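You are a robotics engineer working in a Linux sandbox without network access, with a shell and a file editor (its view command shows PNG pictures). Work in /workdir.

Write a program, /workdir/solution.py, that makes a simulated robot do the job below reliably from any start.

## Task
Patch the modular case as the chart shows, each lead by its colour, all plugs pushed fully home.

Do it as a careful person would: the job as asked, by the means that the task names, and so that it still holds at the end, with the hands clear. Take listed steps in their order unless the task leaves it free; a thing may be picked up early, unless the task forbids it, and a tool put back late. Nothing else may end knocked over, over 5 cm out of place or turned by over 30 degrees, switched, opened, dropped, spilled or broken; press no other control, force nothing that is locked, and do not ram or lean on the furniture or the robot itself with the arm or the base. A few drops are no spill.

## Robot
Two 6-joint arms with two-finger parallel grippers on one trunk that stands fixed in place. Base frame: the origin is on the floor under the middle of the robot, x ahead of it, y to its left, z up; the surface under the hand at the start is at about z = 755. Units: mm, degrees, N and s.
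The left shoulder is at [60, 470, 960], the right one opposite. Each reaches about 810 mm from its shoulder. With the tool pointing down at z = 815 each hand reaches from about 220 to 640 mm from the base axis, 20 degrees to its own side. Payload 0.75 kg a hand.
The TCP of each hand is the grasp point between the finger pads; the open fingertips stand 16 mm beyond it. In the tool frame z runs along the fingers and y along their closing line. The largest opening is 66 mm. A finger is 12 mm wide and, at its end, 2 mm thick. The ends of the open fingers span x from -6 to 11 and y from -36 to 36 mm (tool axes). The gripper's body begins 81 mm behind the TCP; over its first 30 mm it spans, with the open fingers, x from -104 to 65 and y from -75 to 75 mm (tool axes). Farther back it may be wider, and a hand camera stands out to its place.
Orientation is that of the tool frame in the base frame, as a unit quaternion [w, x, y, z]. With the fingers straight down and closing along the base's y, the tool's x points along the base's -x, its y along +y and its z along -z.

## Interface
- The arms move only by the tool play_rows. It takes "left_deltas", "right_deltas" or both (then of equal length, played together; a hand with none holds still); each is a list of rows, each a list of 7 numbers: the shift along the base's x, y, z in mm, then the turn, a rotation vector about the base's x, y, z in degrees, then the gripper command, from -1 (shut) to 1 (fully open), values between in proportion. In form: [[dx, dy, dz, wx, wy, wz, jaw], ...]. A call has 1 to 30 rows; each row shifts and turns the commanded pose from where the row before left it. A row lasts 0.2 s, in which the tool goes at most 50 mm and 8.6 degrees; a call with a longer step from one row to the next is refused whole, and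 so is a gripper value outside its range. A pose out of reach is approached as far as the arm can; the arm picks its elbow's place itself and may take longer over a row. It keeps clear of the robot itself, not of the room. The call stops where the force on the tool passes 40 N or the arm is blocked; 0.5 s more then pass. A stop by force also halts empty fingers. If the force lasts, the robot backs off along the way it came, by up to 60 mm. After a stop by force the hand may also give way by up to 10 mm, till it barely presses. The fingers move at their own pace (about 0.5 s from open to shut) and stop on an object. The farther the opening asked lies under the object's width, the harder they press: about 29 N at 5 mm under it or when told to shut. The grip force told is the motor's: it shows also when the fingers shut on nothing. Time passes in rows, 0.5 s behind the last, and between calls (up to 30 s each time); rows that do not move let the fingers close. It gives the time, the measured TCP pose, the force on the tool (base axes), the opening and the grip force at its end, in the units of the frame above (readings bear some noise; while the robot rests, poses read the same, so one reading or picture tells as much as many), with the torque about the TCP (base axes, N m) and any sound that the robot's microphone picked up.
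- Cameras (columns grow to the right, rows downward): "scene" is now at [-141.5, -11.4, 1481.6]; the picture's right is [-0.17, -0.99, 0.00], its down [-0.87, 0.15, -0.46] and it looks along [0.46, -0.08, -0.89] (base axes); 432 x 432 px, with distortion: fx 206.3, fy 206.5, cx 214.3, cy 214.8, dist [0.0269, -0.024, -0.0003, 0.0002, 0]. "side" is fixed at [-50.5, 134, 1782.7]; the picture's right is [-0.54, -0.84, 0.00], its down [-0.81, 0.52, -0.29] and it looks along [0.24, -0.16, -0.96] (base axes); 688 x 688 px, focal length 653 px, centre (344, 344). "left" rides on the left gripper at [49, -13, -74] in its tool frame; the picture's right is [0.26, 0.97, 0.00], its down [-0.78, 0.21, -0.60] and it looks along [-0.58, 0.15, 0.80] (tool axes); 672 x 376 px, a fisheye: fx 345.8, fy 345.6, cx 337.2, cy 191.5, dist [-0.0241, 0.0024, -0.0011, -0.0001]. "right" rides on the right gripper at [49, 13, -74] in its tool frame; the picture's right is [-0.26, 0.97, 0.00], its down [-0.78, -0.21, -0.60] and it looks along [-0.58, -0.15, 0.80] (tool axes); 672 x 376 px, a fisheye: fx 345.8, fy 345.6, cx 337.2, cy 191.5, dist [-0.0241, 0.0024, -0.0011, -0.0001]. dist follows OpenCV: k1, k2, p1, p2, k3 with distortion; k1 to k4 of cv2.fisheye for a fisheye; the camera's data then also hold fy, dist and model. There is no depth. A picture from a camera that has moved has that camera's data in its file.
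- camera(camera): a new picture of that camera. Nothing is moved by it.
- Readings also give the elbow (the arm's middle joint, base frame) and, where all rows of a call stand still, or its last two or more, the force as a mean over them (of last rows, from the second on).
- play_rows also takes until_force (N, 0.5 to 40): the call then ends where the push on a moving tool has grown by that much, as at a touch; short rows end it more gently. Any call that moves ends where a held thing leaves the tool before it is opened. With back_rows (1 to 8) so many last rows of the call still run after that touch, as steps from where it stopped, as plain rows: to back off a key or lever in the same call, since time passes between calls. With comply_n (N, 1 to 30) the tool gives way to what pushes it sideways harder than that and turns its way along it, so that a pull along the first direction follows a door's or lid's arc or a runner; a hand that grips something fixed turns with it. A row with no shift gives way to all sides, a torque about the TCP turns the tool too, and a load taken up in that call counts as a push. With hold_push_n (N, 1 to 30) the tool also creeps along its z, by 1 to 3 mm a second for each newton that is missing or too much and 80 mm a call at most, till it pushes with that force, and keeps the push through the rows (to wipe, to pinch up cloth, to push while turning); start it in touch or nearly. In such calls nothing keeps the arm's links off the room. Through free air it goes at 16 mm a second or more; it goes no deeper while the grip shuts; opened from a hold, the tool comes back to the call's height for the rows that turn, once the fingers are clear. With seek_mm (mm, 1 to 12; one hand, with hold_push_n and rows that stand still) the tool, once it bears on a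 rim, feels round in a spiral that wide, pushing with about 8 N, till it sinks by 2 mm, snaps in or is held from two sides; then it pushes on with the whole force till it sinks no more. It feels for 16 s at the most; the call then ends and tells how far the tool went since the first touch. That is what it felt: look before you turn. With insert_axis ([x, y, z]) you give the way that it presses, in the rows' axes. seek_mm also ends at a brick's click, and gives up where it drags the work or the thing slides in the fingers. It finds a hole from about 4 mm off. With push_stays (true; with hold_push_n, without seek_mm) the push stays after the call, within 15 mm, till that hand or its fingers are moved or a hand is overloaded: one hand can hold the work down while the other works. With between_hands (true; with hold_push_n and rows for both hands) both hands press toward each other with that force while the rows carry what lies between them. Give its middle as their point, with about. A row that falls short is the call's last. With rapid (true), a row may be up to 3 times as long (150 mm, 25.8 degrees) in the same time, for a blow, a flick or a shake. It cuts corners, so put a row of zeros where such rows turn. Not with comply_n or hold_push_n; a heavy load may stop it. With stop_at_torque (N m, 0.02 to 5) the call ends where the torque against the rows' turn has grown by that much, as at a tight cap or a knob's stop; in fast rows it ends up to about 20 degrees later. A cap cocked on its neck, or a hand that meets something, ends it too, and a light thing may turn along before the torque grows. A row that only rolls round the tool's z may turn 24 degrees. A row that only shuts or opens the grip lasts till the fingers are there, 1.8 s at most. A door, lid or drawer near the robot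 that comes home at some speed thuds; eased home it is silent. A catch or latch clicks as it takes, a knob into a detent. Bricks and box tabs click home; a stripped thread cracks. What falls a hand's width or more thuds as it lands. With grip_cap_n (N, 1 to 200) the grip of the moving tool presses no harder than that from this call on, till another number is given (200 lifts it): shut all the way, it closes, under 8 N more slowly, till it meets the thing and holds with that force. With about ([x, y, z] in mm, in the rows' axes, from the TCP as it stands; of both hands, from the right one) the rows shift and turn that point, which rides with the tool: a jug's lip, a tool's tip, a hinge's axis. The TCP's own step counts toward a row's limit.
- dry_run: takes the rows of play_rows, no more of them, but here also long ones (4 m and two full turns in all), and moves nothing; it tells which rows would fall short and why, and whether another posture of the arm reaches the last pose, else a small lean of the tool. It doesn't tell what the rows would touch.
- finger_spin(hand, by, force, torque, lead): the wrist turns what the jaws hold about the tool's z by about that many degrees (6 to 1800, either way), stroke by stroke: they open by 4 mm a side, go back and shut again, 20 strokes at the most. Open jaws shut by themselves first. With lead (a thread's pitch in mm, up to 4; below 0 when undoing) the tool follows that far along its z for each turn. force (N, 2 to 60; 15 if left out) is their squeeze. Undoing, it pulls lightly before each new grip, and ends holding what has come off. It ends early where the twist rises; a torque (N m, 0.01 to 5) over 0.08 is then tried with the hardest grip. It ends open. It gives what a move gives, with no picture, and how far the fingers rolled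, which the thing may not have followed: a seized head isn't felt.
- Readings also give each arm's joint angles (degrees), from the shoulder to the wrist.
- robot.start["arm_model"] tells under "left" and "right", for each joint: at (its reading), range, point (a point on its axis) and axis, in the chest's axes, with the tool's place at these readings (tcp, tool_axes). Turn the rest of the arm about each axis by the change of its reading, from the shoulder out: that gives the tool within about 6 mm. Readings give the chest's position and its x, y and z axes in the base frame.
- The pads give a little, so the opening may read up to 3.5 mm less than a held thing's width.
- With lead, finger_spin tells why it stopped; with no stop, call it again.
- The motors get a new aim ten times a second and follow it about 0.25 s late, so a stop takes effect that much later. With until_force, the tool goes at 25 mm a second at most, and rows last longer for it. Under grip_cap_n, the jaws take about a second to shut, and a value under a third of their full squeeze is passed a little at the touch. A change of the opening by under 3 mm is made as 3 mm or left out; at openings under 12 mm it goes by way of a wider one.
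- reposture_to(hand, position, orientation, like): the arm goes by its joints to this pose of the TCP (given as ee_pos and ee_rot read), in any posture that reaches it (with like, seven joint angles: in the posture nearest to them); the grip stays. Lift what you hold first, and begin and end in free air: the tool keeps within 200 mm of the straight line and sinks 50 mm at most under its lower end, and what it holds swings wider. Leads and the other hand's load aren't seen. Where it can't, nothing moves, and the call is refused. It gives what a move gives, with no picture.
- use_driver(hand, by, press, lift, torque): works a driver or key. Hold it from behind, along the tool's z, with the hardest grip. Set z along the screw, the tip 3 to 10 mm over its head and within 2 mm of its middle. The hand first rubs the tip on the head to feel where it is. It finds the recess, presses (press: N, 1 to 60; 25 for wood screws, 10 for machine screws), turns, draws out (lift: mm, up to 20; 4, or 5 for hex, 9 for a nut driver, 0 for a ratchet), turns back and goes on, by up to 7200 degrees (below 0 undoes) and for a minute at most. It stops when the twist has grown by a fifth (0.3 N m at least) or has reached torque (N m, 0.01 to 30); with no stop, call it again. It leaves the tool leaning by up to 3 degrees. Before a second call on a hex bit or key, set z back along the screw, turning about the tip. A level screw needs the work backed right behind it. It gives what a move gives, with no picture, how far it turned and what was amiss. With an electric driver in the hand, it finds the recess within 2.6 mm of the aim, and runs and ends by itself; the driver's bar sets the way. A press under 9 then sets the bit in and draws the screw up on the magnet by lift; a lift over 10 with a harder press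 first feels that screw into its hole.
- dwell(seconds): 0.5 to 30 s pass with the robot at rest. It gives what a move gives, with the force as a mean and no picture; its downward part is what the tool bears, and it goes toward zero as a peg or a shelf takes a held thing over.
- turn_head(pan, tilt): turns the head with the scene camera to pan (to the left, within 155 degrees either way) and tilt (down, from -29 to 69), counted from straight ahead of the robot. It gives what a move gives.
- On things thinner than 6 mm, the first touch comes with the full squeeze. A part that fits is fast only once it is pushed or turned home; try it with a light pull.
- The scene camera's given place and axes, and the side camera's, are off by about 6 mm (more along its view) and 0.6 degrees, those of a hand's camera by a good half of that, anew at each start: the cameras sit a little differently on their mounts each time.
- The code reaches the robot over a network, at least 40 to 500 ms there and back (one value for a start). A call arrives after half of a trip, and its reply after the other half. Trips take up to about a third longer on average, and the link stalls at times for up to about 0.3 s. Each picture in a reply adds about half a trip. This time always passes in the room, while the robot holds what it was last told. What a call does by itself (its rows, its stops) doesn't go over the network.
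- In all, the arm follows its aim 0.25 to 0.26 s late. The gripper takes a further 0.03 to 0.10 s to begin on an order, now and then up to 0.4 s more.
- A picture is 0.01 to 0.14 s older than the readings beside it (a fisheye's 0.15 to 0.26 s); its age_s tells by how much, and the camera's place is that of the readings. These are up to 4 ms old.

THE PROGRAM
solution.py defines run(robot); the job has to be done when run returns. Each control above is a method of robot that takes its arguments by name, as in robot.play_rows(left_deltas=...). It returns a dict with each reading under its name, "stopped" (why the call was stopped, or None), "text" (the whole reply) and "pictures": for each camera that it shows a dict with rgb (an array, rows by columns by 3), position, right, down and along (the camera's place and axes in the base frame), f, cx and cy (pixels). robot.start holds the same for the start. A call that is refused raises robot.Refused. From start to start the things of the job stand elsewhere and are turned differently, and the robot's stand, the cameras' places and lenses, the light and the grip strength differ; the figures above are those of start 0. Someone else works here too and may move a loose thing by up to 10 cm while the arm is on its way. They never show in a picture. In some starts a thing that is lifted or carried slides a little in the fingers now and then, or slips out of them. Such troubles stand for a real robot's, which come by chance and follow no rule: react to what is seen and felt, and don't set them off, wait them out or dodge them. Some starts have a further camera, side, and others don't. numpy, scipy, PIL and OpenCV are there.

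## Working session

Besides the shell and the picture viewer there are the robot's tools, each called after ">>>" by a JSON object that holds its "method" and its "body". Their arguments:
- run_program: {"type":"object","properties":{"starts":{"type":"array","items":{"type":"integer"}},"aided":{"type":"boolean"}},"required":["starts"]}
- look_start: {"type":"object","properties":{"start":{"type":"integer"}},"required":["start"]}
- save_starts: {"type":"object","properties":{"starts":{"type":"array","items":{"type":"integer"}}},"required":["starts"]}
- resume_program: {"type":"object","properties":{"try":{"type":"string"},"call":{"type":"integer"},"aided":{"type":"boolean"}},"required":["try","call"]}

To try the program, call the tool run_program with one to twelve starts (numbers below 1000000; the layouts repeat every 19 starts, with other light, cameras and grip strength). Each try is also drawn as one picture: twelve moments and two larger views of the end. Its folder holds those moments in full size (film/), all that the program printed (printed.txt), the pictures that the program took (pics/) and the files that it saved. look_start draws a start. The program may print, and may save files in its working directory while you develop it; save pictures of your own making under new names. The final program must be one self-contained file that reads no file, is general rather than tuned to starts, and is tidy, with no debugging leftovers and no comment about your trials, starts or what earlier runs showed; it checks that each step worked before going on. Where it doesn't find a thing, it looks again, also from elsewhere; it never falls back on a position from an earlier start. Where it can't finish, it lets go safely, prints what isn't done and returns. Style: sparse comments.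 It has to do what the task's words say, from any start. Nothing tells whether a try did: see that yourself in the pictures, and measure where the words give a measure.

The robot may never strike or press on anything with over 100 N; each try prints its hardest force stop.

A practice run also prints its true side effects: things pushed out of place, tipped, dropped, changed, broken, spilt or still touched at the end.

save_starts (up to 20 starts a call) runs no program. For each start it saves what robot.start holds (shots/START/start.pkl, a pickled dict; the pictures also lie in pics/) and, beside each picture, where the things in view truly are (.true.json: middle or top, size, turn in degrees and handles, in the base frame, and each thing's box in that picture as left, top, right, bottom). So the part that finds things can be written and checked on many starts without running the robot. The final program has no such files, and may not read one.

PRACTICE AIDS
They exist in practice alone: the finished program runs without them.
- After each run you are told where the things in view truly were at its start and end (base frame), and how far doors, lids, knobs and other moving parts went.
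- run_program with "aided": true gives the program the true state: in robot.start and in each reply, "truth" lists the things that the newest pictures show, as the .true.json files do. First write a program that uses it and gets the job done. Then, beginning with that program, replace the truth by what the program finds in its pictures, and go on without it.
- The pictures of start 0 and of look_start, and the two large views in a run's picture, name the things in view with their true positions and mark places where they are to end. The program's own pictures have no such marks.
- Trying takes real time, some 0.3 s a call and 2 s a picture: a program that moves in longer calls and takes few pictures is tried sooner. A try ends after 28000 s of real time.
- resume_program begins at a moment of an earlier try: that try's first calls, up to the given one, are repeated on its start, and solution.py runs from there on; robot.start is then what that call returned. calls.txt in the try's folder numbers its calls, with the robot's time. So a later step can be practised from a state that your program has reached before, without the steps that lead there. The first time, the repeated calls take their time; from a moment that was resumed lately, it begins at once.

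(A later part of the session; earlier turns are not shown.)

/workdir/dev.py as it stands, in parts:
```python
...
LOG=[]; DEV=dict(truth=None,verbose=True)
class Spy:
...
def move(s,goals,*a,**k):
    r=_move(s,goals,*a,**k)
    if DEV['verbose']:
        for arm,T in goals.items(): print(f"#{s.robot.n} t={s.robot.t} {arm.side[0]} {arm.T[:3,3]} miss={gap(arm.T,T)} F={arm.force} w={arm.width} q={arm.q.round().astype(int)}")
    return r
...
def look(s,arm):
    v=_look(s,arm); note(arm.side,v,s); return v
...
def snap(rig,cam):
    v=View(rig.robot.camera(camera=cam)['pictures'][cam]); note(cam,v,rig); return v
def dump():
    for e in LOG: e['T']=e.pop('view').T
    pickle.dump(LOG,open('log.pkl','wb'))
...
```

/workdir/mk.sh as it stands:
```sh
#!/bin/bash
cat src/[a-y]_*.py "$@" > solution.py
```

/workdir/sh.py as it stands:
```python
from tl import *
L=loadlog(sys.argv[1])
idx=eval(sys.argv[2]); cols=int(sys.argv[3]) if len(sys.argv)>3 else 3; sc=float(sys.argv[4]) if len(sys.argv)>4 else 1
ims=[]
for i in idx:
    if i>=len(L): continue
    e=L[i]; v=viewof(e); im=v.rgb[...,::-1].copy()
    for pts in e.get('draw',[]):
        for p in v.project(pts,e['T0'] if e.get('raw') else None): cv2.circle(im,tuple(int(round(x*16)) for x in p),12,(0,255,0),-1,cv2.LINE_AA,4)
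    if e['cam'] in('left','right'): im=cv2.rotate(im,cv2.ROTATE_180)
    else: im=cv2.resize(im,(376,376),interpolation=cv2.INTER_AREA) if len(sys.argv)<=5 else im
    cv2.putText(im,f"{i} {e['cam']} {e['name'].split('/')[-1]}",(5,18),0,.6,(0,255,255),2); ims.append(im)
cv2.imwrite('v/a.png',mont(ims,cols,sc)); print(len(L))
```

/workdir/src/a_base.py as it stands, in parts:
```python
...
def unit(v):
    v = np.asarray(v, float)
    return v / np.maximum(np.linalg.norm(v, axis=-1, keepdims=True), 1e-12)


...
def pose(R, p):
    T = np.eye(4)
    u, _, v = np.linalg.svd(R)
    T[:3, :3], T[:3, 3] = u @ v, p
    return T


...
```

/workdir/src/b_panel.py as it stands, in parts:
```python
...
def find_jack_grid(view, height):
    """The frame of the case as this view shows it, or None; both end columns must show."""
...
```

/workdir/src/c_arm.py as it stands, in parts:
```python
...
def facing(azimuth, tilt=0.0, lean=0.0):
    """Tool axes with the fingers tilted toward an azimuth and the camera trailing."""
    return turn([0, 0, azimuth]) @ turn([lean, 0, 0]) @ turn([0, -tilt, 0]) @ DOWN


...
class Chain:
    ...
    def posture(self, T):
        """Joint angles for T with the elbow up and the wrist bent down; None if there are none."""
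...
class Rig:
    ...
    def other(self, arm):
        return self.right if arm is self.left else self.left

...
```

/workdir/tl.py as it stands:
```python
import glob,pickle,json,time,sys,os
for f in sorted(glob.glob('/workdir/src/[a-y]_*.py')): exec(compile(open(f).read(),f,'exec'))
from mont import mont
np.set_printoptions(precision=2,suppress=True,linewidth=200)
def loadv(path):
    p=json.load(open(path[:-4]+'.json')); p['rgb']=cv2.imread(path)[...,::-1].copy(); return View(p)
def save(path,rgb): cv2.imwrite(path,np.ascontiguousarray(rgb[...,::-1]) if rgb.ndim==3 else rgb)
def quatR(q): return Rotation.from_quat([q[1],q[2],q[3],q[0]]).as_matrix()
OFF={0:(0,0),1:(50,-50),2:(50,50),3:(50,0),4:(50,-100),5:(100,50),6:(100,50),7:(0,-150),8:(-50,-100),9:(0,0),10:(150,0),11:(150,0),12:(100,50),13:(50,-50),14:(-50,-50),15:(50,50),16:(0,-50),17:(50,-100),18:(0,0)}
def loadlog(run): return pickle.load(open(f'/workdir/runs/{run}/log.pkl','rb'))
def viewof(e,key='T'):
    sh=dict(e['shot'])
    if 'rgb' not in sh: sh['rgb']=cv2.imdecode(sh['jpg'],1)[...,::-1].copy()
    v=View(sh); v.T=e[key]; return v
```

```bash
cd /workdir && for s in 0 9 18 3; do echo == $s; grep -v '   pic' runs/009_start$s/printed.txt | sed -n '10,34p' | cut -c1-220; done; python3 sh.py 009_start0 "[4,5,6,7,8,10,19,20,21,22,23,24,25,26,27]" 3 0.8
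```

```text
== 0
[ 0.8  1.2 -2.1  0.7  1.   2.3]
learn 4 51
#11 t=16.9 r [ 322.9 -314.9  871.2] miss=[-3.9 -0.1 11.  -1.6  0.2 -0.6] F=[10.   3.  -4.2] w=26.0 q=[ 16  -3 138  33  41  86]
#13 t=18.2 r [ 326.7 -314.9  794.7] miss=[-0.  -0.1 -0.4 -0.2  0.  -0. ] F=[2.1 1.5 4.4] w=26.0 q=[ 15  12 141  51  29  62]
#15 t=19.1 r [ 326.6 -315.9  779.5] miss=[-0.1 -1.1 -0.7 -0.1 -0.1 -0. ] F=[2.7 0.7 4.4] w=26.0 q=[ 14  15 141  57  27  56]
touch [ 325.6 -313.9  771.3] [-1.2 -3.3  8. ]
#18 t=22.5 r [ 327.9 -311.8  772.2] miss=[ 2.3  2.2 -0.6  0.6 -0.6 -0.2] F=[3.2 1.1 0.7] w=26.0 q=[ 15  17 141  62  26  51]
#19 jaws r 0 -> 12.5
   T blue [(array([ 324., -300.,  762.]), [0.09, 1.0, 0.0], 90), (array([ 364., -304.,  762.]), [0.09, 1.0, 0.0], 90)]
#21 t=25.4 r [ 329.2 -312.   816.4] miss=[ 0.8 -0.5 -5.9 -0.5  0.5 -0.2] F=[-0.9 -0.3 -8.3] w=12.5 q=[ 15   7 140  46  31  69]
#22 t=27.4 r [ 326.1 -269.1  819.9] miss=[-1.  -0.5 -2.1 -0.3  0.3  0.3] F=[-6.9 -7.9  1.6] w=12.5 q=[ 41  16 120 -10  51 135]
#23 t=28.2 r [ 327.8 -268.4  821.8] miss=[ 0.7  0.3 -0.1  0.2  0.1 -0.2] F=[-0.9 -0.4 -6.7] w=12.5 q=[ 40  16 120 -10  51 135]
   T blue [(array([ 324., -265.,  800.]), [-0.03, 0.83, -0.56], 56), (array([ 379., -279.,  763.]), [0.18, 0.98, -0.12], 83)]
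   T blue [(array([ 325., -249.,  810.]), [0.03, 0.68, -0.74], 42), (array([ 379., -275.,  763.]), [0.28, 0.95, -0.12], 82)]
#27 t=32.4 r [ 326.2 -292.5  843.3] miss=[-1.  -0.1  0.4  0.6  0.2 -0.1] F=[ 8.4  7.  -5.2] w=12.3 q=[ 31   6 128   2  45 118]
#29 t=36.6 r [ 334.  -291.9 1139. ] miss=[ 6.9  0.6 -1.  -0.6 -0.5 -0.5] F=[ -9.6  -5.4 -10. ] w=12.3 q=[ 31  -6  83   1 102 121]
   T blue [(array([ 333., -286., 1113.]), [0.03, 0.66, -0.75], 42), (array([ 324., -371.,  859.]), [-0.06, 0.0, -1.0], 3)]
#31 t=42.4 r [ 134.5 -227.5 1149.2] miss=[-2.5  2.5  4.2 -0.3  1.   0.9] F=[1.8 8.3 6.1] w=12.3 q=[ 82 -24  99 -13  98  57]
#31 t=42.4 l [119.3 132.  943.4] miss=[-2.7  2.  -6.6  0.8  0.5 -0.4] F=[-0.8 -2.7  7. ] w=66.0 q=[ 80 -11 129   0  37  -7]
#32 t=45.5 r [ 129.7  -47.4 1138.9] miss=[ 1.7  2.6 -6.1 -0.9  0.7 -0.2] F=[ -3.3 -10.7  -9.3] w=12.3 q=[80 -2 82 -1 77 -1]
   T blue [(array([ 134.,  -55., 1109.]), [-0.03, -0.28, -0.96], 16), (array([139., -12., 868.]), None, 7)]
   T blue [(array([ 134.,  -54., 1108.]), [-0.03, -0.27, -0.96], 16), (array([139., -12., 868.]), None, 7)]
   T blue [(array([ 134.,  -54., 1108.]), [-0.03, -0.27, -0.96], 16), (array([139., -12., 868.]), None, 7)]
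   T blue [(array([ 134.,  -54., 1108.]), [-0.03, -0.27, -0.96], 16), (array([139., -12., 868.]), None, 7)]
   T blue [(array([ 134.,  -54., 1108.]), [-0.03, -0.27, -0.96], 16), (array([139., -12., 868.]), None, 7)]
== 9
#14 t=19.3 l [345.9 212.8 795.6] miss=[ 1.9 -1.   0.4 -0.2  0.3  0.8] F=[-8.   3.5  3.1] w=25.9 q=[ 31  20 124  47  30  82]
#15 t=20.2 l [343.6 215.2 795.7] miss=[-0.4  1.4  0.5  0.3 -0.5 -1.3] F=[ 9.2 -3.7 -6. ] w=25.9 q=[ 31  20 125  46  30  80]
#17 t=21.3 l [343.  212.7 780.4] miss=[-1.  -1.1  0.2 -0.1  0.1  0.7] F=[2.8 0.  3.7] w=25.9 q=[ 31  22 125  51  28  78]
touch [341.  210.6 772.4] [-4.5  4.7  7.5]
#20 t=25.1 l [341.1 210.1 772.6] miss=[ 0.1 -0.5 -1.3 -0.2  0.   0.1] F=[-2.   0.8 -1.1] w=25.9 q=[ 32  24 125  53  27  76]
#21 jaws l 0 -> 12.6
   T green [(array([341., 200., 762.]), [0.03, -1.0, 0.0], 90), (array([380., 199., 762.]), [0.0, -1.0, 0.0], 90)]
#23 t=28.4 l [343.2 208.8 817.8] miss=[ 2.1 -1.4 -4.7  0.1  0.1  0.2] F=[-2.5  0.2 -8.2] w=12.6 q=[ 32  17 124  42  33  89]
#24 t=30.3 l [345.9 179.2 819.5] miss=[ 1.9 10.5 -2.4  1.4  0.3 -0.2] F=[-9.  19.3  4. ] w=12.6 q=[ 49  29  98  -8  62 143]
#25 t=31.2 l [347.1 173.3 821.4] miss=[ 3.1  4.6 -0.5  0.9  0.3  0.4] F=[-8.3 24.6  7.3] w=13.0 q=[ 49  29  97  -8  63 143]
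#26 t=32.0 l [340.  157.8 821.4] miss=[ -4.  -10.9  -0.5  -1.2  -0.2  -0.3] F=[ 7.4 -2.7 -0.9] w=12.6 q=[ 51  29  97  -7  61 144]
   T green [(array([337., 149., 803.]), [0.03, -0.31, -0.95], 19), (array([385., 168., 763.]), [0.42, -0.9, -0.12], 82)]
   T green [(array([338., 143., 810.]), [0.0, -0.12, -0.99], 8), (array([385., 164., 765.]), [0.45, -0.87, -0.21], 78)]
#30 t=36.7 l [337.2 185.6 837.5] miss=[-3.3 -4.8 -0.3 -0.6  0.   0. ] F=[ 8.  -9.8 -3. ] w=12.6 q=[ 45  20 108   2  51 133]
#32 t=41.6 l [ 349.4  181.5 1138. ] miss=[ 5.4 -4.1 -2.   0.1  0.6 -0. ] F=[-11.1  10.  -11.8] w=12.6 q=[ 44  12  59   2 108 134]
   T green [(array([ 347.,  174., 1120.]), [0.0, -0.15, -0.99], 8), (array([369., 186., 877.]), [0.06, -0.18, -0.98], 11)]
#34 t=47.5 l [ 135.1  231.5 1152.3] miss=[-1.9  1.5  7.3  0.5  1.5 -0.9] F=[ 3.1 -8.7  5.5] w=12.6 q=[ 82 -23  96 -12 100  58]
#34 t=47.5 r [ 120.4 -130.9  944.2] miss=[-1.6 -0.9 -5.8 -0.4  0.4 -0.1] F=[1.5 0.5 6.7] w=65.9 q=[ 80 -13 132   1  34  -1]
#35 t=51.0 l [ 128.9   46.8 1137.2] miss=[ 0.9 -3.2 -7.8  1.   1.3  0.2] F=[-2.4 10.6 -8.1] w=12.6 q=[80 -1 80  1 78  1]
   T green [(array([ 122.,   30., 1125.]), None, 22), (array([136.,   0., 881.]), None, 2)]
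   T green [(array([ 122.,   30., 1125.]), None, 22), (array([116.,  24., 879.]), None, 6)]
   T green [(array([ 122.,   30., 1125.]), None, 22), (array([118.,   6., 879.]), [0.0, 0.0, -1.0], 2)]
   T green [(array([ 122.,   30., 1125.]), None, 22), (array([122.,  12., 879.]), None, 3)]
   T green [(array([ 122.,   30., 1125.]), None, 22), (array([120.,  12., 879.]), None, 3)]
   T green [(array([ 122.,   30., 1125.]), None, 22), (array([120.,  12., 879.]), None, 3)]
== 18
[-1.6 -0.   0.9 -0.2 -0.4 -4.1]
learn 4 51
#11 t=17.4 r [ 282.  -316.6  874.2] miss=[-1.9 -1.  14.  -2.  -0.2 -0.3] F=[ 9.8  3.9 -2.8] w=26.0 q=[ 22 -10 143  33  39  99]
#13 t=18.8 r [ 280.6 -317.9  794.8] miss=[-3.3 -2.2 -0.4 -0.5  0.4  0.5] F=[3.5 1.3 5. ] w=26.0 q=[ 20   7 147  61  26  65]
#14 t=19.6 r [ 285.9 -314.7  794.3] miss=[ 2.1  1.  -0.8  0.2 -0.3 -0. ] F=[-7.8 -3.3  4.9] w=26.0 q=[ 20   8 147  64  25  63]
#15 t=20.4 r [ 283.5 -315.4  795.4] miss=[-0.3  0.2  0.3 -0.1  0.1 -0.2] F=[ 9.3  2.6 -8.2] w=26.0 q=[ 20   8 147  62  25  64]
#17 t=21.4 r [ 282.4 -315.7  780.4] miss=[-1.4 -0.1  0.3  0.1 -0.1 -0.1] F=[2.6 1.8 4.5] w=26.0 q=[ 20  11 148  71  24  54]
touch [ 281.5 -314.9  774.1] [ 0.8 -1.2  5.5]
#20 t=25.0 r [ 283.6 -313.4  774.5] miss=[ 2.1  1.5 -1.   0.5 -0.4 -0.6] F=[-1.8 -0.4  1.1] w=26.0 q=[ 21  13 148  77  23  49]
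#21 jaws r 0 -> 12.1
   T white [(array([ 251., -295.,  762.]), [0.18, 0.98, 0.0], 90), (array([ 287., -300.,  763.]), [0.15, 0.99, 0.03], 90)]
#23 t=28.0 r [ 287.1 -311.7  821.3] miss=[ 2.1  0.3 -3.9 -0.4  0.1  0.1] F=[-1.4  1.1 -8.9] w=12.1 q=[ 21   2 146  53  28  77]
#24 t=29.9 r [ 287.  -270.2  819.8] miss=[ 0.  -1.5 -2.1 -0.6  0.1  0.2] F=[-7.7 -8.1  1.1] w=12.1 q=[ 48  13 124  -9  51 147]
#25 t=30.8 r [ 285.8 -266.9  822.5] miss=[-1.2  1.8  0.5 -0.1  0.4  0.3] F=[-0.9 -0.7 -8.4] w=12.1 q=[ 48  13 123  -8  51 146]
#26 t=31.6 r [ 287.6 -270.9  822.6] miss=[ 0.6 -2.2  0.6  0.2 -0.3 -0.1] F=[ 7.7  8.9 -5.2] w=12.1 q=[ 47  12 124  -9  50 146]
   T white [(array([ 247., -288.,  763.]), [-0.06, 0.99, -0.12], 82), (array([ 286., -271.,  812.]), [0.0, 0.8, -0.6], 54)]
   T white [(array([ 245., -276.,  763.]), [-0.09, 0.99, -0.12], 82), (array([ 283., -248.,  821.]), [-0.03, 0.92, -0.4], 66)]
#30 t=36.0 r [ 284.6 -288.3  840.4] miss=[-1.2  2.3 -1.7  0.4  0.3 -0. ] F=[ 8.3  6.9 -6.1] w=12.1 q=[ 39   4 132   3  44 129]
#32 t=40.3 r [ 291.5 -288.  1140.3] miss=[ 7.   0.3  0.3 -0.9 -0.3 -0.5] F=[ -7.6  -7.3 -11. ] w=12.1 q=[ 39 -11  86   2 104 132]
   T white [(array([ 297., -383.,  857.]), [0.03, 0.0, -1.0], 2), (array([ 287., -288., 1131.]), [0.0, 0.92, -0.4], 66)]
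#34 t=46.0 r [ 133.8 -229.8 1147.7] miss=[-3.2  0.2  2.7 -0.7  1.3  0.5] F=[0.4 8.5 7.9] w=12.3 q=[ 84 -23  96 -12 100  63]
#34 t=46.0 l [126.2 133.9 948.3] miss=[ 4.2  3.9 -1.7  0.7 -0.4 -0.4] F=[-0.2  0.6  6.1] w=66.0 q=[ 80 -16 136  -2  32  -6]
#35 t=49.4 r [ 126.8  -46.8 1138.2] miss=[-1.2  3.2 -6.8 -1.1  1.1  0.2] F=[ -2.4 -12.2  -7.4] w=12.3 q=[82 -1 79  1 78  5]
   T white [(array([142.,  36., 875.]), [0.03, -0.03, -1.0], 3), (array([ 118.,  -34., 1131.]), [-0.12, -0.64, -0.76], 41)]
   T white [(array([141.,  25., 874.]), None, 4), (array([ 118.,  -34., 1131.]), [-0.12, -0.64, -0.76], 41)]
== 3
[ 0.6 -2.3  5.8 -0.8 -3.7  1.7]
learn 4 50
#11 t=16.7 l [349.1 235.  873.2] miss=[-0.5 -1.8 13.   2.3 -0.2  0.5] F=[10.2 -5.5 -1.5] w=26.0 q=[ 28  10 117  30  45  98]
#13 t=18.3 l [348.3 240.4 794.1] miss=[-1.3  3.6 -1.   0.2  0.1  0.1] F=[ 1.9 -1.5  3.8] w=26.0 q=[ 26  21 121  48  34  76]
#14 t=19.1 l [348.2 234.9 794.8] miss=[-1.4 -1.9 -0.4 -0.3  0.2 -0.1] F=[-9.   5.3  3. ] w=26.0 q=[ 27  22 121  49  34  76]
#15 t=19.9 l [349.6 237.7 795.3] miss=[-0.   0.9  0.1  0.1 -0.1 -0.3] F=[ 0.1 -0.6 -6.9] w=26.0 q=[ 27  21 121  48  34  76]
#17 t=20.8 l [348.8 238.9 781.1] miss=[-0.8  2.1  1.   0.3  0.1  0.1] F=[ 3.8 -1.   3.7] w=26.0 q=[ 27  24 121  51  32  73]
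#18 t=21.6 l [348.9 236.7 778.6] miss=[-0.7 -0.1 -1.5  0.1  0.1  0.2] F=[-8.4  5.6  4. ] w=26.0 q=[ 27  24 121  52  32  72]
touch [349.4 231.7 768.4] [-7.1  4.2  5.8]
#21 t=25.1 l [351.1 229.8 769.3] miss=[ 1.7 -1.9 -0.6 -0.6 -0.4  0.4] F=[-5.8  4.4  3.5] w=26.0 q=[ 28  26 120  56  31  69]
#22 jaws l 0 -> 0.0
   T red [(array([314., 222., 762.]), [0.03, -1.0, 0.0], 90), (array([350., 223., 762.]), [0.03, -1.0, 0.0], 90)]
#24 t=28.1 l [351.6 229.2 810.5] miss=[ 0.5 -0.5 -8.8  0.3  0.4  0.1] F=[-1.7  0.5 -8. ] w=0.0 q=[ 28  20 119  45  36  82]
#25 t=29.9 l [349.  169.3 818.7] miss=[-0.7  0.6 -3.3  0.8  0.2 -0.8] F=[-8.1  9.8  0.8] w=0.0 q=[ 49  32  90  -7  67 141]
#26 t=30.8 l [349.7 169.3 820.4] miss=[ 0.   0.6 -1.6 -0.1  0.6  0.5] F=[  9.3 -11.4  -3.9] w=0.0 q=[ 48  32  90  -6  66 141]
   T red [(array([314., 222., 762.]), [0.03, -1.0, 0.0], 90), (array([350., 223., 762.]), [0.03, -1.0, 0.0], 90)]
   T red [(array([314., 222., 762.]), [0.03, -1.0, 0.0], 90), (array([350., 223., 762.]), [0.03, -1.0, 0.0], 90)]
#30 t=35.0 l [349.7 187.9 846.7] miss=[-0.1 -1.2  1.9  0.  -0.1 -0. ] F=[ 9.5 -9.3 -2.2] w=0.0 q=[ 43  22 101   2  56 131]
#32 t=39.4 l [ 358.8  183.9 1141.8] miss=[ 9.1 -4.   1.8  0.2 -0.5  0.4] F=[-11.7  11.9 -14. ] w=0.0 q=[ 43  15  51   1 112 132]
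   T red [(array([314., 222., 762.]), [0.03, -1.0, 0.0], 90), (array([350., 223., 762.]), [0.03, -1.0, 0.0], 90)]
#34 t=45.1 l [ 147.2  229.  1151.7] miss=[-2.8 -1.   6.7 -0.1  1.4 -0.6] F=[ 2.9 -8.2  6.9] w=0.0 q=[ 78 -20  90 -11 102  54]
#34 t=45.1 r [ 132.5 -131.8  946.2] miss=[-2.5 -1.8 -3.8 -1.   0.1  0.3] F=[-0.2 -0.1  5.5] w=66.0 q=[ 76 -14 131   4  37  -6]
#35 t=48.6 l [ 141.    49.1 1137.6] miss=[-0.  -0.9 -7.4  1.4  0.7  0.1] F=[-3.3 11.2 -8.4] w=0.0 q=[78  2 73  2 82 -3]
   T red [(array([314., 222., 762.]), [0.03, -1.0, 0.0], 90), (array([350., 223., 762.]), [0.03, -1.0, 0.0], 90)]
   T red [(array([314., 222., 762.]), [0.03, -1.0, 0.0], 90), (array([350., 223., 762.]), [0.03, -1.0, 0.0], 90)]
28
```

View /workdir/v/a.png

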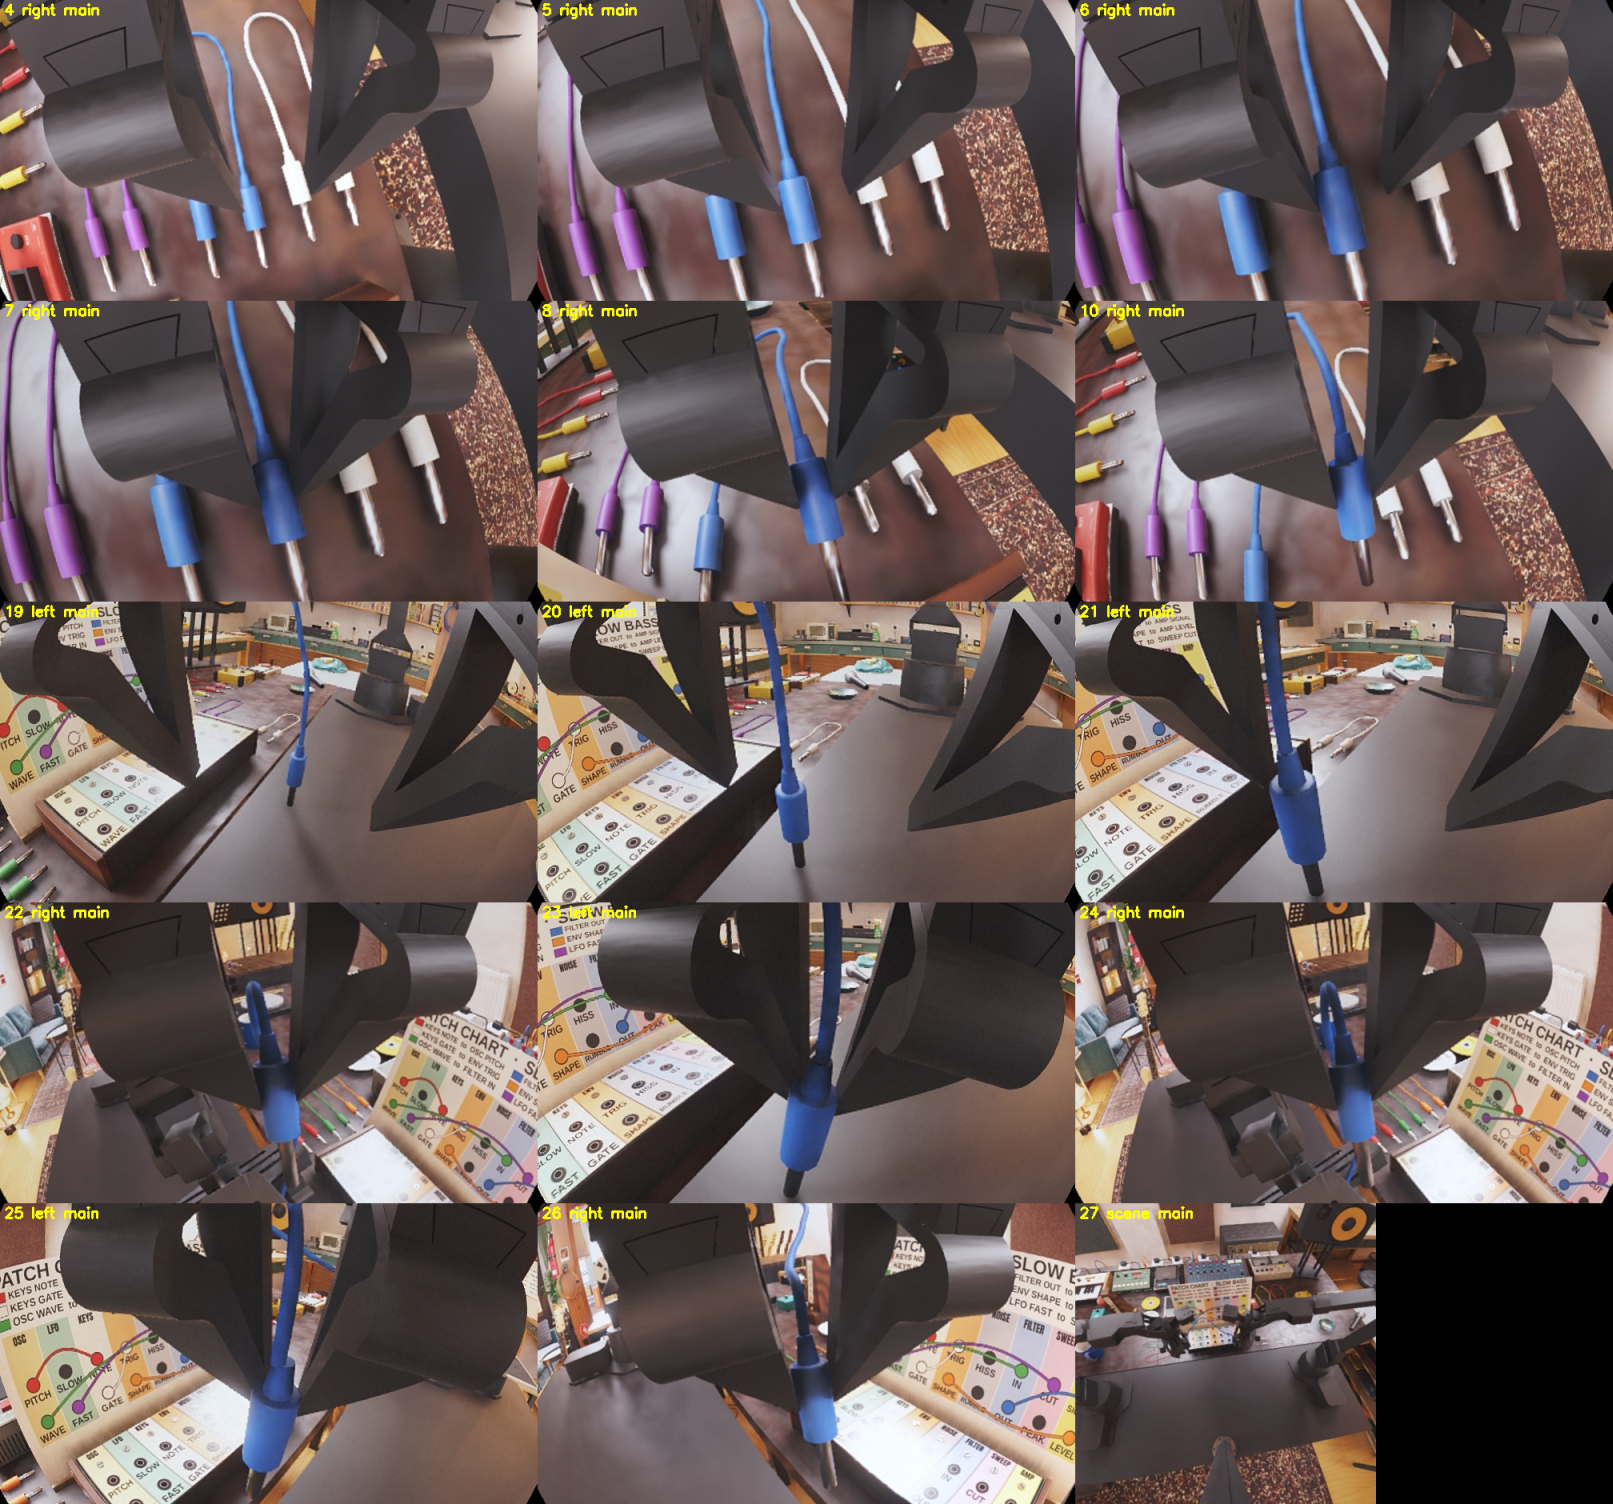

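```bash
cd /workdir && cat > e9.py <<'E'
def run(robot):
    r=Rig(Spy(robot)); t0=time.time(); DEV['verbose']=False
    try: main(r)
    finally: dump(); print('wall',time.time()-t0)
def main(r):
    park=lambda a: pose(facing(-a.sign*40,10),[230,a.sign*330,1050])
    r.move({a:park(a) for a in r.arms}); snap(r,'scene')
    G=None
    for a,p in ((r.right,[230,-60,1040]),(r.right,[330,-30,1040]),(r.right,[200,-170,1040])):
        r.move({a:pose(facing(0,0),p)}); v=r.look(a); g=find_jack_grid(v,805); print(None if g is None else g[:3,3])
        G=G if G is not None else g
    C=np.round((G[:3,3]-[307,-50,805])/50)*50+[307,-50,805]; print(C)
    rng=np.random.default_rng(1)
    for a in r.arms[::-1]:
        s=a.sign; r.move({r.other(a):park(r.other(a))})
        for az,tilt,y,h in [(0,-5,0,150),(0,-5,50,140),(0,-20,90,130),(0,15,60,130),(0,28,40,100),(-45,28,60,90),(-45,10,20,100),(-45,-10,60,130),(-80,28,30,90),(-80,15,60,110),(-80,0,0,110),(-80,-20,60,120),(-60,33,-40,70),(-60,25,90,70),(-20,0,100,110),(45,0,100,110),(45,-25,80,110),(45,12,110,100),(90,-25,90,110),(90,-12,100,100),(90,0,110,90),(90,12,130,80),(90,25,140,70),(90,-25,130,80),(0,-5,50,140)]:
            O=facing(s*az,tilt); look=O@unit([-.42,0,.9]); cam=C+[5,s*y,0]-look*(h+60)/-look[2]
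            T=pose(O,cam-O@[49,0,-74])
            if T[2,3]<860: T[2,3]=860
            q=a.chain.posture(T)
            if q is None or q[4]<12: print('skip',az,tilt,q); continue
            r.move({a:T}); r.look(a); LOG[-1].update(C=C,az=az,tilt=tilt,heading=a.heading.copy(),force=a.force)
E
./mk.sh dev.py e9.py
```

```text
(no output)
```

>>> {"method": "run_program", "body": {"starts": [0,3,7,9,10,12,14,18]}}

```text
start 0: the program ran to its end; ended at 96 s after 104 calls; force stops 0; side effects: none; picture: runs/010_start0/film.png
truly, at the start (base frame, mm): red modular lead middle [273.0, 301.0, 758.0]; red modular plug middle [271.0, 194.0, 762.0], turned 57.0 degrees; red modular plug middle [307.0, 199.0, 762.0], turned -180.0 degrees; white modular lead middle [267.0, -413.0, 758.0]; white modular plug middle [254.0, -306.0, 762.0], turned 143.0 degrees; white modular plug middle [290.0, -308.0, 762.0], turned 36.0 degrees; green modular lead middle [360.0, 297.0, 758.0]; green modular plug middle [342.0, 190.0, 762.0], turned 11.0 degrees; green modular plug middle [378.0, 190.0, 762.0], turned 167.0 degrees; blue modular lead middle [336.0, -408.0, 758.0]; blue modular plug middle [328.0, -301.0, 762.0], turned 159.0 degrees; blue modular plug middle [364.0, -304.0, 762.0], turned 50.0 degrees; orange modular lead middle [434.0, 315.0, 758.0]; orange modular plug middle [416.0, 209.0, 762.0], turned 12.0 degrees; orange modular plug middle [452.0, 208.0, 762.0], turned 173.0 degrees; purple modular lead middle [434.0, -417.0, 758.0]
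truly, at the end (base frame, mm): red modular lead middle [273.0, 301.0, 758.0]; red modular plug middle [271.0, 194.0, 762.0], turned 57.0 degrees; red modular plug middle [307.0, 199.0, 762.0], turned -180.0 degrees; white modular lead middle [267.0, -413.0, 758.0]; white modular plug middle [254.0, -306.0, 762.0], turned 143.0 degrees; white modular plug middle [290.0, -308.0, 762.0], turned 36.0 degrees; green modular lead middle [360.0, 297.0, 758.0]; green modular plug middle [342.0, 190.0, 762.0], turned 11.0 degrees; green modular plug middle [378.0, 190.0, 762.0], turned 167.0 degrees; blue modular lead middle [336.0, -408.0, 758.0]; blue modular plug middle [328.0, -301.0, 762.0], turned 159.0 degrees; blue modular plug middle [364.0, -304.0, 762.0], turned 50.0 degrees; orange modular lead middle [434.0, 315.0, 758.0]; orange modular plug middle [416.0, 209.0, 762.0], turned 12.0 degrees; orange modular plug middle [452.0, 208.0, 762.0], turned 173.0 degrees; purple modular lead middle [434.0, -417.0, 758.0]
[311.1 -50.7 805. ]
[319.2 -55.8 805. ]
[305.6 -59.9 805. ]
[307. -50. 805.]
skip 0 -5 None
skip -80 -20 None
skip 90 25 None
wall 129.02834224700928

start 3: the program ran to its end; ended at 99 s after 104 calls; force stops 0; side effects: none; picture: runs/010_start3/film.png
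truly, at the start (base frame, mm): red modular lead middle [330.0, 329.0, 758.0]; red modular plug middle [314.0, 222.0, 762.0], turned 54.0 degrees; red modular plug middle [350.0, 223.0, 762.0], turned 173.0 degrees; white modular lead middle [318.0, -441.0, 758.0]; white modular plug middle [317.0, -334.0, 762.0], turned 147.0 degrees; white modular plug middle [352.0, -339.0, 762.0], turned 18.0 degrees; green modular lead middle [422.0, 334.0, 758.0]; green modular plug middle [395.0, 229.0, 762.0], turned 8.0 degrees; green modular plug middle [431.0, 226.0, 762.0], turned 161.0 degrees; blue modular lead middle [401.0, -437.0, 758.0]; blue modular plug middle [390.0, -330.0, 762.0], turned 159.0 degrees; blue modular plug middle [426.0, -333.0, 762.0], turned 19.0 degrees; orange modular lead middle [484.0, 315.0, 758.0]; orange modular plug middle [466.0, 209.0, 762.0], turned 12.0 degrees; orange modular plug middle [502.0, 208.0, 762.0], turned 173.0 degrees; purple modular lead middle [484.0, -417.0, 758.0]
truly, at the end (base frame, mm): red modular lead middle [330.0, 329.0, 758.0]; red modular plug middle [314.0, 222.0, 762.0], turned 54.0 degrees; red modular plug middle [350.0, 223.0, 762.0], turned 173.0 degrees; white modular lead middle [318.0, -441.0, 758.0]; white modular plug middle [317.0, -334.0, 762.0], turned 147.0 degrees; white modular plug middle [352.0, -339.0, 762.0], turned 18.0 degrees; green modular lead middle [422.0, 334.0, 758.0]; green modular plug middle [395.0, 229.0, 762.0], turned 8.0 degrees; green modular plug middle [431.0, 226.0, 762.0], turned 161.0 degrees; blue modular lead middle [401.0, -437.0, 758.0]; blue modular plug middle [390.0, -330.0, 762.0], turned 159.0 degrees; blue modular plug middle [426.0, -333.0, 762.0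], turned 19.0 degrees; orange modular lead middle [484.0, 315.0, 758.0]; orange modular plug middle [466.0, 209.0, 762.0], turned 12.0 degrees; orange modular plug middle [502.0, 208.0, 762.0], turned 173.0 degrees; purple modular lead middle [484.0, -417.0, 758.0]
None
[351.8 -47.3 805. ]
None
[357. -50. 805.]
skip 0 -5 None
skip -80 -20 None
skip 90 25 None
wall 130.97995829582214

start 7: the program ran to its end; ended at 92 s after 76 calls; force stops 0; side effects: none; picture: runs/010_start7/film.png
truly, at the start (base frame, mm): red modular lead middle [274.0, 157.0, 758.0]; red modular plug middle [261.0, 50.0, 762.0], turned 148.0 degrees; red modular plug middle [297.0, 52.0, 762.0], turned 174.0 degrees; white modular lead middle [277.0, -555.0, 758.0]; white modular plug middle [272.0, -448.0, 762.0], turned 149.0 degrees; white modular plug middle [308.0, -452.0, 762.0], turned 20.0 degrees; green modular lead middle [360.0, 156.0, 758.0]; green modular plug middle [340.0, 50.0, 762.0], turned 11.0 degrees; green modular plug middle [376.0, 49.0, 762.0], turned 166.0 degrees; blue modular lead middle [360.0, -546.0, 758.0]; blue modular plug middle [342.0, -440.0, 762.0], turned 165.0 degrees; blue modular plug middle [378.0, -440.0, 762.0], turned 18.0 degrees; orange modular lead middle [434.0, 165.0, 758.0]; orange modular plug middle [416.0, 59.0, 762.0], turned 12.0 degrees; orange modular plug middle [452.0, 58.0, 762.0], turned 173.0 degrees; purple modular lead middle [434.0, -567.0, 758.0]
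truly, at the end (base frame, mm): red modular lead middle [274.0, 157.0, 758.0]; red modular plug middle [261.0, 50.0, 762.0], turned 148.0 degrees; red modular plug middle [297.0, 52.0, 762.0], turned 174.0 degrees; white modular lead middle [277.0, -555.0, 758.0]; white modular plug middle [272.0, -448.0, 762.0], turned 149.0 degrees; white modular plug middle [308.0, -452.0, 762.0], turned 20.0 degrees; green modular lead middle [360.0, 156.0, 758.0]; green modular plug middle [340.0, 50.0, 762.0], turned 11.0 degrees; green modular plug middle [376.0, 49.0, 762.0], turned 166.0 degrees; blue modular lead middle [360.0, -546.0, 758.0]; blue modular plug middle [342.0, -440.0, 762.0], turned 165.0 degrees; blue modular plug middle [378.0, -440.0, 762.0], turned 18.0 degrees; orange modular lead middle [434.0, 165.0, 758.0]; orange modular plug middle [416.0, 59.0, 762.0], turned 12.0 degrees; orange modular plug middle [452.0, 58.0, 762.0], turned 173.0 degrees; purple modular lead middle [434.0, -567.0, 758.0]
[ 278.6 -205.2  805. ]
[ 280.  -237.7  805. ]
[ 279.8 -246.2  805. ]
[ 257. -200.  805.]
skip 0 -5 None
skip 0 -5 None
skip 0 -20 None
skip 0 15 None
skip 0 28 None
skip -45 10 None
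skip -45 -10 None
skip -80 0 None
skip -80 -20 None
skip -20 0 None
skip 45 0 None
skip 45 -25 None
skip 45 12 None
skip 90 0 None
skip 90 12 None
skip 90 25 None
skip 0 -5 None
wall 115.450688123703

start 9: the program ran to its end; ended at 113 s after 110 calls; force stops 0; side effects: none; picture: runs/010_start9/film.png
truly, at the start (base frame, mm): red modular lead middle [291.0, 331.0, 758.0]; red modular plug middle [258.0, 229.0, 762.0], turned 45.0 degrees; red modular plug middle [293.0, 223.0, 762.0], turned 163.0 degrees; white modular lead middle [287.0, -377.0, 758.0]; white modular plug middle [258.0, -273.0, 762.0], turned 152.0 degrees; white modular plug middle [294.0, -270.0, 762.0], turned 45.0 degrees; green modular lead middle [363.0, 306.0, 758.0]; green modular plug middle [344.0, 200.0, 762.0], turned 12.0 degrees; green modular plug middle [380.0, 199.0, 762.0], turned 166.0 degrees; blue modular lead middle [353.0, -422.0, 758.0]; blue modular plug middle [340.0, -315.0, 762.0], turned 162.0 degrees; blue modular plug middle [376.0, -317.0, 762.0], turned 52.0 degrees; orange modular lead middle [434.0, 315.0, 758.0]; orange modular plug middle [416.0, 209.0, 762.0], turned 12.0 degrees; orange modular plug middle [452.0, 208.0, 762.0], turned 173.0 degrees; purple modular lead middle [434.0, -417.0, 758.0]
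truly, at the end (base frame, mm): red modular lead middle [291.0, 331.0, 758.0]; red modular plug middle [258.0, 229.0, 762.0], turned 45.0 degrees; red modular plug middle [293.0, 223.0, 762.0], turned 163.0 degrees; white modular lead middle [287.0, -377.0, 758.0]; white modular plug middle [258.0, -273.0, 762.0], turned 152.0 degrees; white modular plug middle [294.0, -270.0, 762.0], turned 45.0 degrees; green modular lead middle [363.0, 306.0, 758.0]; green modular plug middle [344.0, 200.0, 762.0], turned 12.0 degrees; green modular plug middle [380.0, 199.0, 762.0], turned 166.0 degrees; blue modular lead middle [353.0, -422.0, 758.0]; blue modular plug middle [340.0, -315.0, 762.0], turned 162.0 degrees; blue modular plug middle [376.0, -317.0, 762.0], turned 52.0 degrees; orange modular lead middle [434.0, 315.0, 758.0]; orange modular plug middle [416.0, 209.0, 762.0], turned 12.0 degrees; orange modular plug middle [452.0, 208.0, 762.0], turned 173.0 degrees; purple modular lead middle [434.0, -417.0, 758.0]
[272.4 -42.2 805. ]
None
[272.3 -39.1 805. ]
[257. -50. 805.]
wall 139.9706733226776

start 10: the program crashed; ended at 9 s after 8 calls; force stops 0; side effects: none; picture: runs/010_start10/film.png
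truly, at the start (base frame, mm): red modular lead middle [452.0, 293.0, 758.0]; red modular plug middle [412.0, 193.0, 762.0], turned 32.0 degrees; red modular plug middle [447.0, 185.0, 762.0], turned 160.0 degrees; white modular lead middle [434.0, -397.0, 758.0]; white modular plug middle [410.0, -292.0, 762.0], turned 127.0 degrees; white modular plug middle [446.0, -291.0, 762.0], turned 8.0 degrees; green modular lead middle [508.0, 315.0, 758.0]; green modular plug middle [488.0, 209.0, 762.0], turned 11.0 degrees; green modular plug middle [524.0, 208.0, 762.0], turned 165.0 degrees; blue modular lead middle [505.0, -437.0, 758.0]; blue modular plug middle [487.0, -335.0, 762.0], turned 7.0 degrees; blue modular plug middle [524.0, -327.0, 762.0], turned 161.0 degrees; orange modular lead middle [584.0, 315.0, 758.0]; orange modular plug middle [566.0, 209.0, 762.0], turned 12.0 degrees; orange modular plug middle [602.0, 208.0, 762.0], turned 173.0 degrees; purple modular lead middle [584.0, -417.0, 758.0]
truly, at the end (base frame, mm): red modular lead middle [452.0, 293.0, 758.0]; red modular plug middle [412.0, 193.0, 762.0], turned 32.0 degrees; red modular plug middle [447.0, 185.0, 762.0], turned 160.0 degrees; white modular lead middle [434.0, -397.0, 758.0]; white modular plug middle [410.0, -292.0, 762.0], turned 127.0 degrees; white modular plug middle [446.0, -291.0, 762.0], turned 8.0 degrees; green modular lead middle [508.0, 315.0, 758.0]; green modular plug middle [488.0, 209.0, 762.0], turned 11.0 degrees; green modular plug middle [524.0, 208.0, 762.0], turned 165.0 degrees; blue modular lead middle [505.0, -437.0, 758.0]; blue modular plug middle [487.0, -335.0, 762.0], turned 7.0 degrees; blue modular plug middle [524.0, -327.0, 762.0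], turned 161.0 degrees; orange modular lead middle [584.0, 315.0, 758.0]; orange modular plug middle [566.0, 209.0, 762.0], turned 12.0 degrees; orange modular plug middle [602.0, 208.0, 762.0], turned 173.0 degrees; purple modular lead middle [584.0, -417.0, 758.0]
None
None
None
wall 12.135825157165527
Traceback (most recent call last):
  File "solution.py", line 569, in run
    try: main(r)
         ~~~~^^^
  File "solution.py", line 578, in main
    C=np.round((G[:3,3]-[307,-50,805])/50)*50+[307,-50,805]; print(C)
                ~^^^^^^
TypeError: 'NoneType' object is not subscriptable

start 12: the program ran to its end; ended at 131 s after 98 calls; force stops 0; side effects: none; picture: runs/010_start12/film.png
truly, at the start (base frame, mm): red modular lead middle [361.0, 382.0, 758.0]; red modular plug middle [347.0, 276.0, 762.0], turned 55.0 degrees; red modular plug middle [383.0, 277.0, 762.0], turned 173.0 degrees; white modular lead middle [362.0, -367.0, 758.0]; white modular plug middle [350.0, -260.0, 762.0], turned 152.0 degrees; white modular plug middle [386.0, -262.0, 762.0], turned 23.0 degrees; green modular lead middle [479.0, 378.0, 758.0]; green modular plug middle [446.0, 275.0, 762.0], turned 10.0 degrees; green modular plug middle [482.0, 270.0, 762.0], turned 152.0 degrees; blue modular lead middle [466.0, -348.0, 758.0]; blue modular plug middle [437.0, -245.0, 762.0], turned 169.0 degrees; blue modular plug middle [473.0, -241.0, 762.0], turned 28.0 degrees; orange modular lead middle [534.0, 365.0, 758.0]; orange modular plug middle [516.0, 259.0, 762.0], turned 13.0 degrees; orange modular plug middle [552.0, 258.0, 762.0], turned 172.0 degrees; purple modular lead middle [534.0, -367.0, 758.0]
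truly, at the end (base frame, mm): red modular lead middle [361.0, 382.0, 758.0]; red modular plug middle [347.0, 276.0, 762.0], turned 55.0 degrees; red modular plug middle [383.0, 277.0, 762.0], turned 173.0 degrees; white modular lead middle [362.0, -367.0, 758.0]; white modular plug middle [350.0, -260.0, 762.0], turned 152.0 degrees; white modular plug middle [386.0, -262.0, 762.0], turned 23.0 degrees; green modular lead middle [479.0, 378.0, 758.0]; green modular plug middle [446.0, 275.0, 762.0], turned 10.0 degrees; green modular plug middle [482.0, 270.0, 762.0], turned 152.0 degrees; blue modular lead middle [466.0, -348.0, 758.0]; blue modular plug middle [437.0, -245.0, 762.0], turned 169.0 degrees; blue modular plug middle [473.0, -241.0, 762.0], turned 28.0 degrees; orange modular lead middle [534.0, 365.0, 758.0]; orange modular plug middle [516.0, 259.0, 762.0], turned 13.0 degrees; orange modular plug middle [552.0, 258.0, 762.0], turned 172.0 degrees; purple modular lead middle [534.0, -367.0, 758.0]
None
[386.7  -0.7 805. ]
None
[407.   0. 805.]
skip 0 -5 None
skip -80 -20 None
skip 90 25 None
skip 0 -5 None
skip -80 -20 None
skip 90 25 None
wall 144.49475169181824

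start 14: the program ran to its end; ended at 96 s after 104 calls; force stops 0; side effects: none; picture: runs/010_start14/film.png
truly, at the start (base frame, mm): red modular lead middle [225.0, 274.0, 758.0]; red modular plug middle [211.0, 168.0, 762.0], turned 55.0 degrees; red modular plug middle [247.0, 169.0, 762.0], turned 173.0 degrees; white modular lead middle [227.0, -450.0, 758.0]; white modular plug middle [201.0, -346.0, 762.0], turned 161.0 degrees; white modular plug middle [236.0, -343.0, 762.0], turned 32.0 degrees; green modular lead middle [322.0, 244.0, 758.0]; green modular plug middle [285.0, 143.0, 762.0], turned 3.0 degrees; green modular plug middle [320.0, 136.0, 762.0], turned 155.0 degrees; blue modular lead middle [307.0, -448.0, 758.0]; blue modular plug middle [281.0, -344.0, 762.0], turned 167.0 degrees; blue modular plug middle [317.0, -341.0, 762.0], turned 27.0 degrees; orange modular lead middle [384.0, 265.0, 758.0]; orange modular plug middle [366.0, 159.0, 762.0], turned 13.0 degrees; orange modular plug middle [402.0, 158.0, 762.0], turned 172.0 degrees; purple modular lead middle [384.0, -467.0, 758.0]
truly, at the end (base frame, mm): red modular lead middle [225.0, 274.0, 758.0]; red modular plug middle [211.0, 168.0, 762.0], turned 55.0 degrees; red modular plug middle [247.0, 169.0, 762.0], turned 173.0 degrees; white modular lead middle [227.0, -450.0, 758.0]; white modular plug middle [201.0, -346.0, 762.0], turned 161.0 degrees; white modular plug middle [236.0, -343.0, 762.0], turned 32.0 degrees; green modular lead middle [322.0, 244.0, 758.0]; green modular plug middle [285.0, 143.0, 762.0], turned 3.0 degrees; green modular plug middle [320.0, 136.0, 762.0], turned 155.0 degrees; blue modular lead middle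 [307.0, -448.0, 758.0]; blue modular plug middle [281.0, -344.0, 762.0], turned 167.0 degrees; blue modular plug middle [317.0, -341.0, 762.0], turned 27.0 degrees; orange modular lead middle [384.0, 265.0, 758.0]; orange modular plug middle [366.0, 159.0, 762.0], turned 13.0 degrees; orange modular plug middle [402.0, 158.0, 762.0], turned 172.0 degrees; purple modular lead middle [384.0, -467.0, 758.0]
[ 259.1 -111.6  805. ]
None
[ 263.  -119.5  805. ]
[ 257. -100.  805.]
skip 0 -5 None
skip -80 -20 None
skip 90 25 None
wall 129.7096927165985

start 18: the program ran to its end; ended at 101 s after 104 calls; force stops 0; side effects: none; picture: runs/010_start18/film.png
truly, at the start (base frame, mm): red modular lead middle [297.0, 302.0, 758.0]; red modular plug middle [257.0, 202.0, 762.0], turned 131.0 degrees; red modular plug middle [292.0, 194.0, 762.0], turned 159.0 degrees; white modular lead middle [250.0, -403.0, 758.0]; white modular plug middle [251.0, -295.0, 762.0], turned 146.0 degrees; white modular plug middle [286.0, -302.0, 762.0], turned 17.0 degrees; green modular lead middle [360.0, 297.0, 758.0]; green modular plug middle [342.0, 190.0, 762.0], turned 11.0 degrees; green modular plug middle [378.0, 190.0, 762.0], turned 167.0 degrees; blue modular lead middle [347.0, -389.0, 758.0]; blue modular plug middle [334.0, -282.0, 762.0], turned 160.0 degrees; blue modular plug middle [370.0, -283.0, 762.0], turned 20.0 degrees; orange modular lead middle [434.0, 315.0, 758.0]; orange modular plug middle [416.0, 209.0, 762.0], turned 12.0 degrees; orange modular plug middle [452.0, 208.0, 762.0], turned 173.0 degrees; purple modular lead middle [434.0, -417.0, 758.0]
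truly, at the end (base frame, mm): red modular lead middle [297.0, 302.0, 758.0]; red modular plug middle [257.0, 202.0, 762.0], turned 131.0 degrees; red modular plug middle [292.0, 194.0, 762.0], turned 159.0 degrees; white modular lead middle [250.0, -403.0, 758.0]; white modular plug middle [251.0, -295.0, 762.0], turned 146.0 degrees; white modular plug middle [286.0, -302.0, 762.0], turned 17.0 degrees; green modular lead middle [360.0, 297.0, 758.0]; green modular plug middle [342.0, 190.0, 762.0], turned 11.0 degrees; green modular plug middle [378.0, 190.0, 762.0], turned 167.0 degrees; blue modular lead middle [347.0, -389.0, 758.0]; blue modular plug middle [334.0, -282.0, 762.0], turned 160.0 degrees; blue modular plug middle [370.0, -283.0, 762.0], turned 20.0 degrees; orange modular lead middle [434.0, 315.0, 758.0]; orange modular plug middle [416.0, 209.0, 762.0], turned 12.0 degrees; orange modular plug middle [452.0, 208.0, 762.0], turned 173.0 degrees; purple modular lead middle [434.0, -417.0, 758.0]
[299.3 -39.3 805. ]
None
[301.  -41.7 805. ]
[307. -50. 805.]
skip 0 -5 None
skip -80 -20 None
skip 90 25 None
wall 136.298912525177
```

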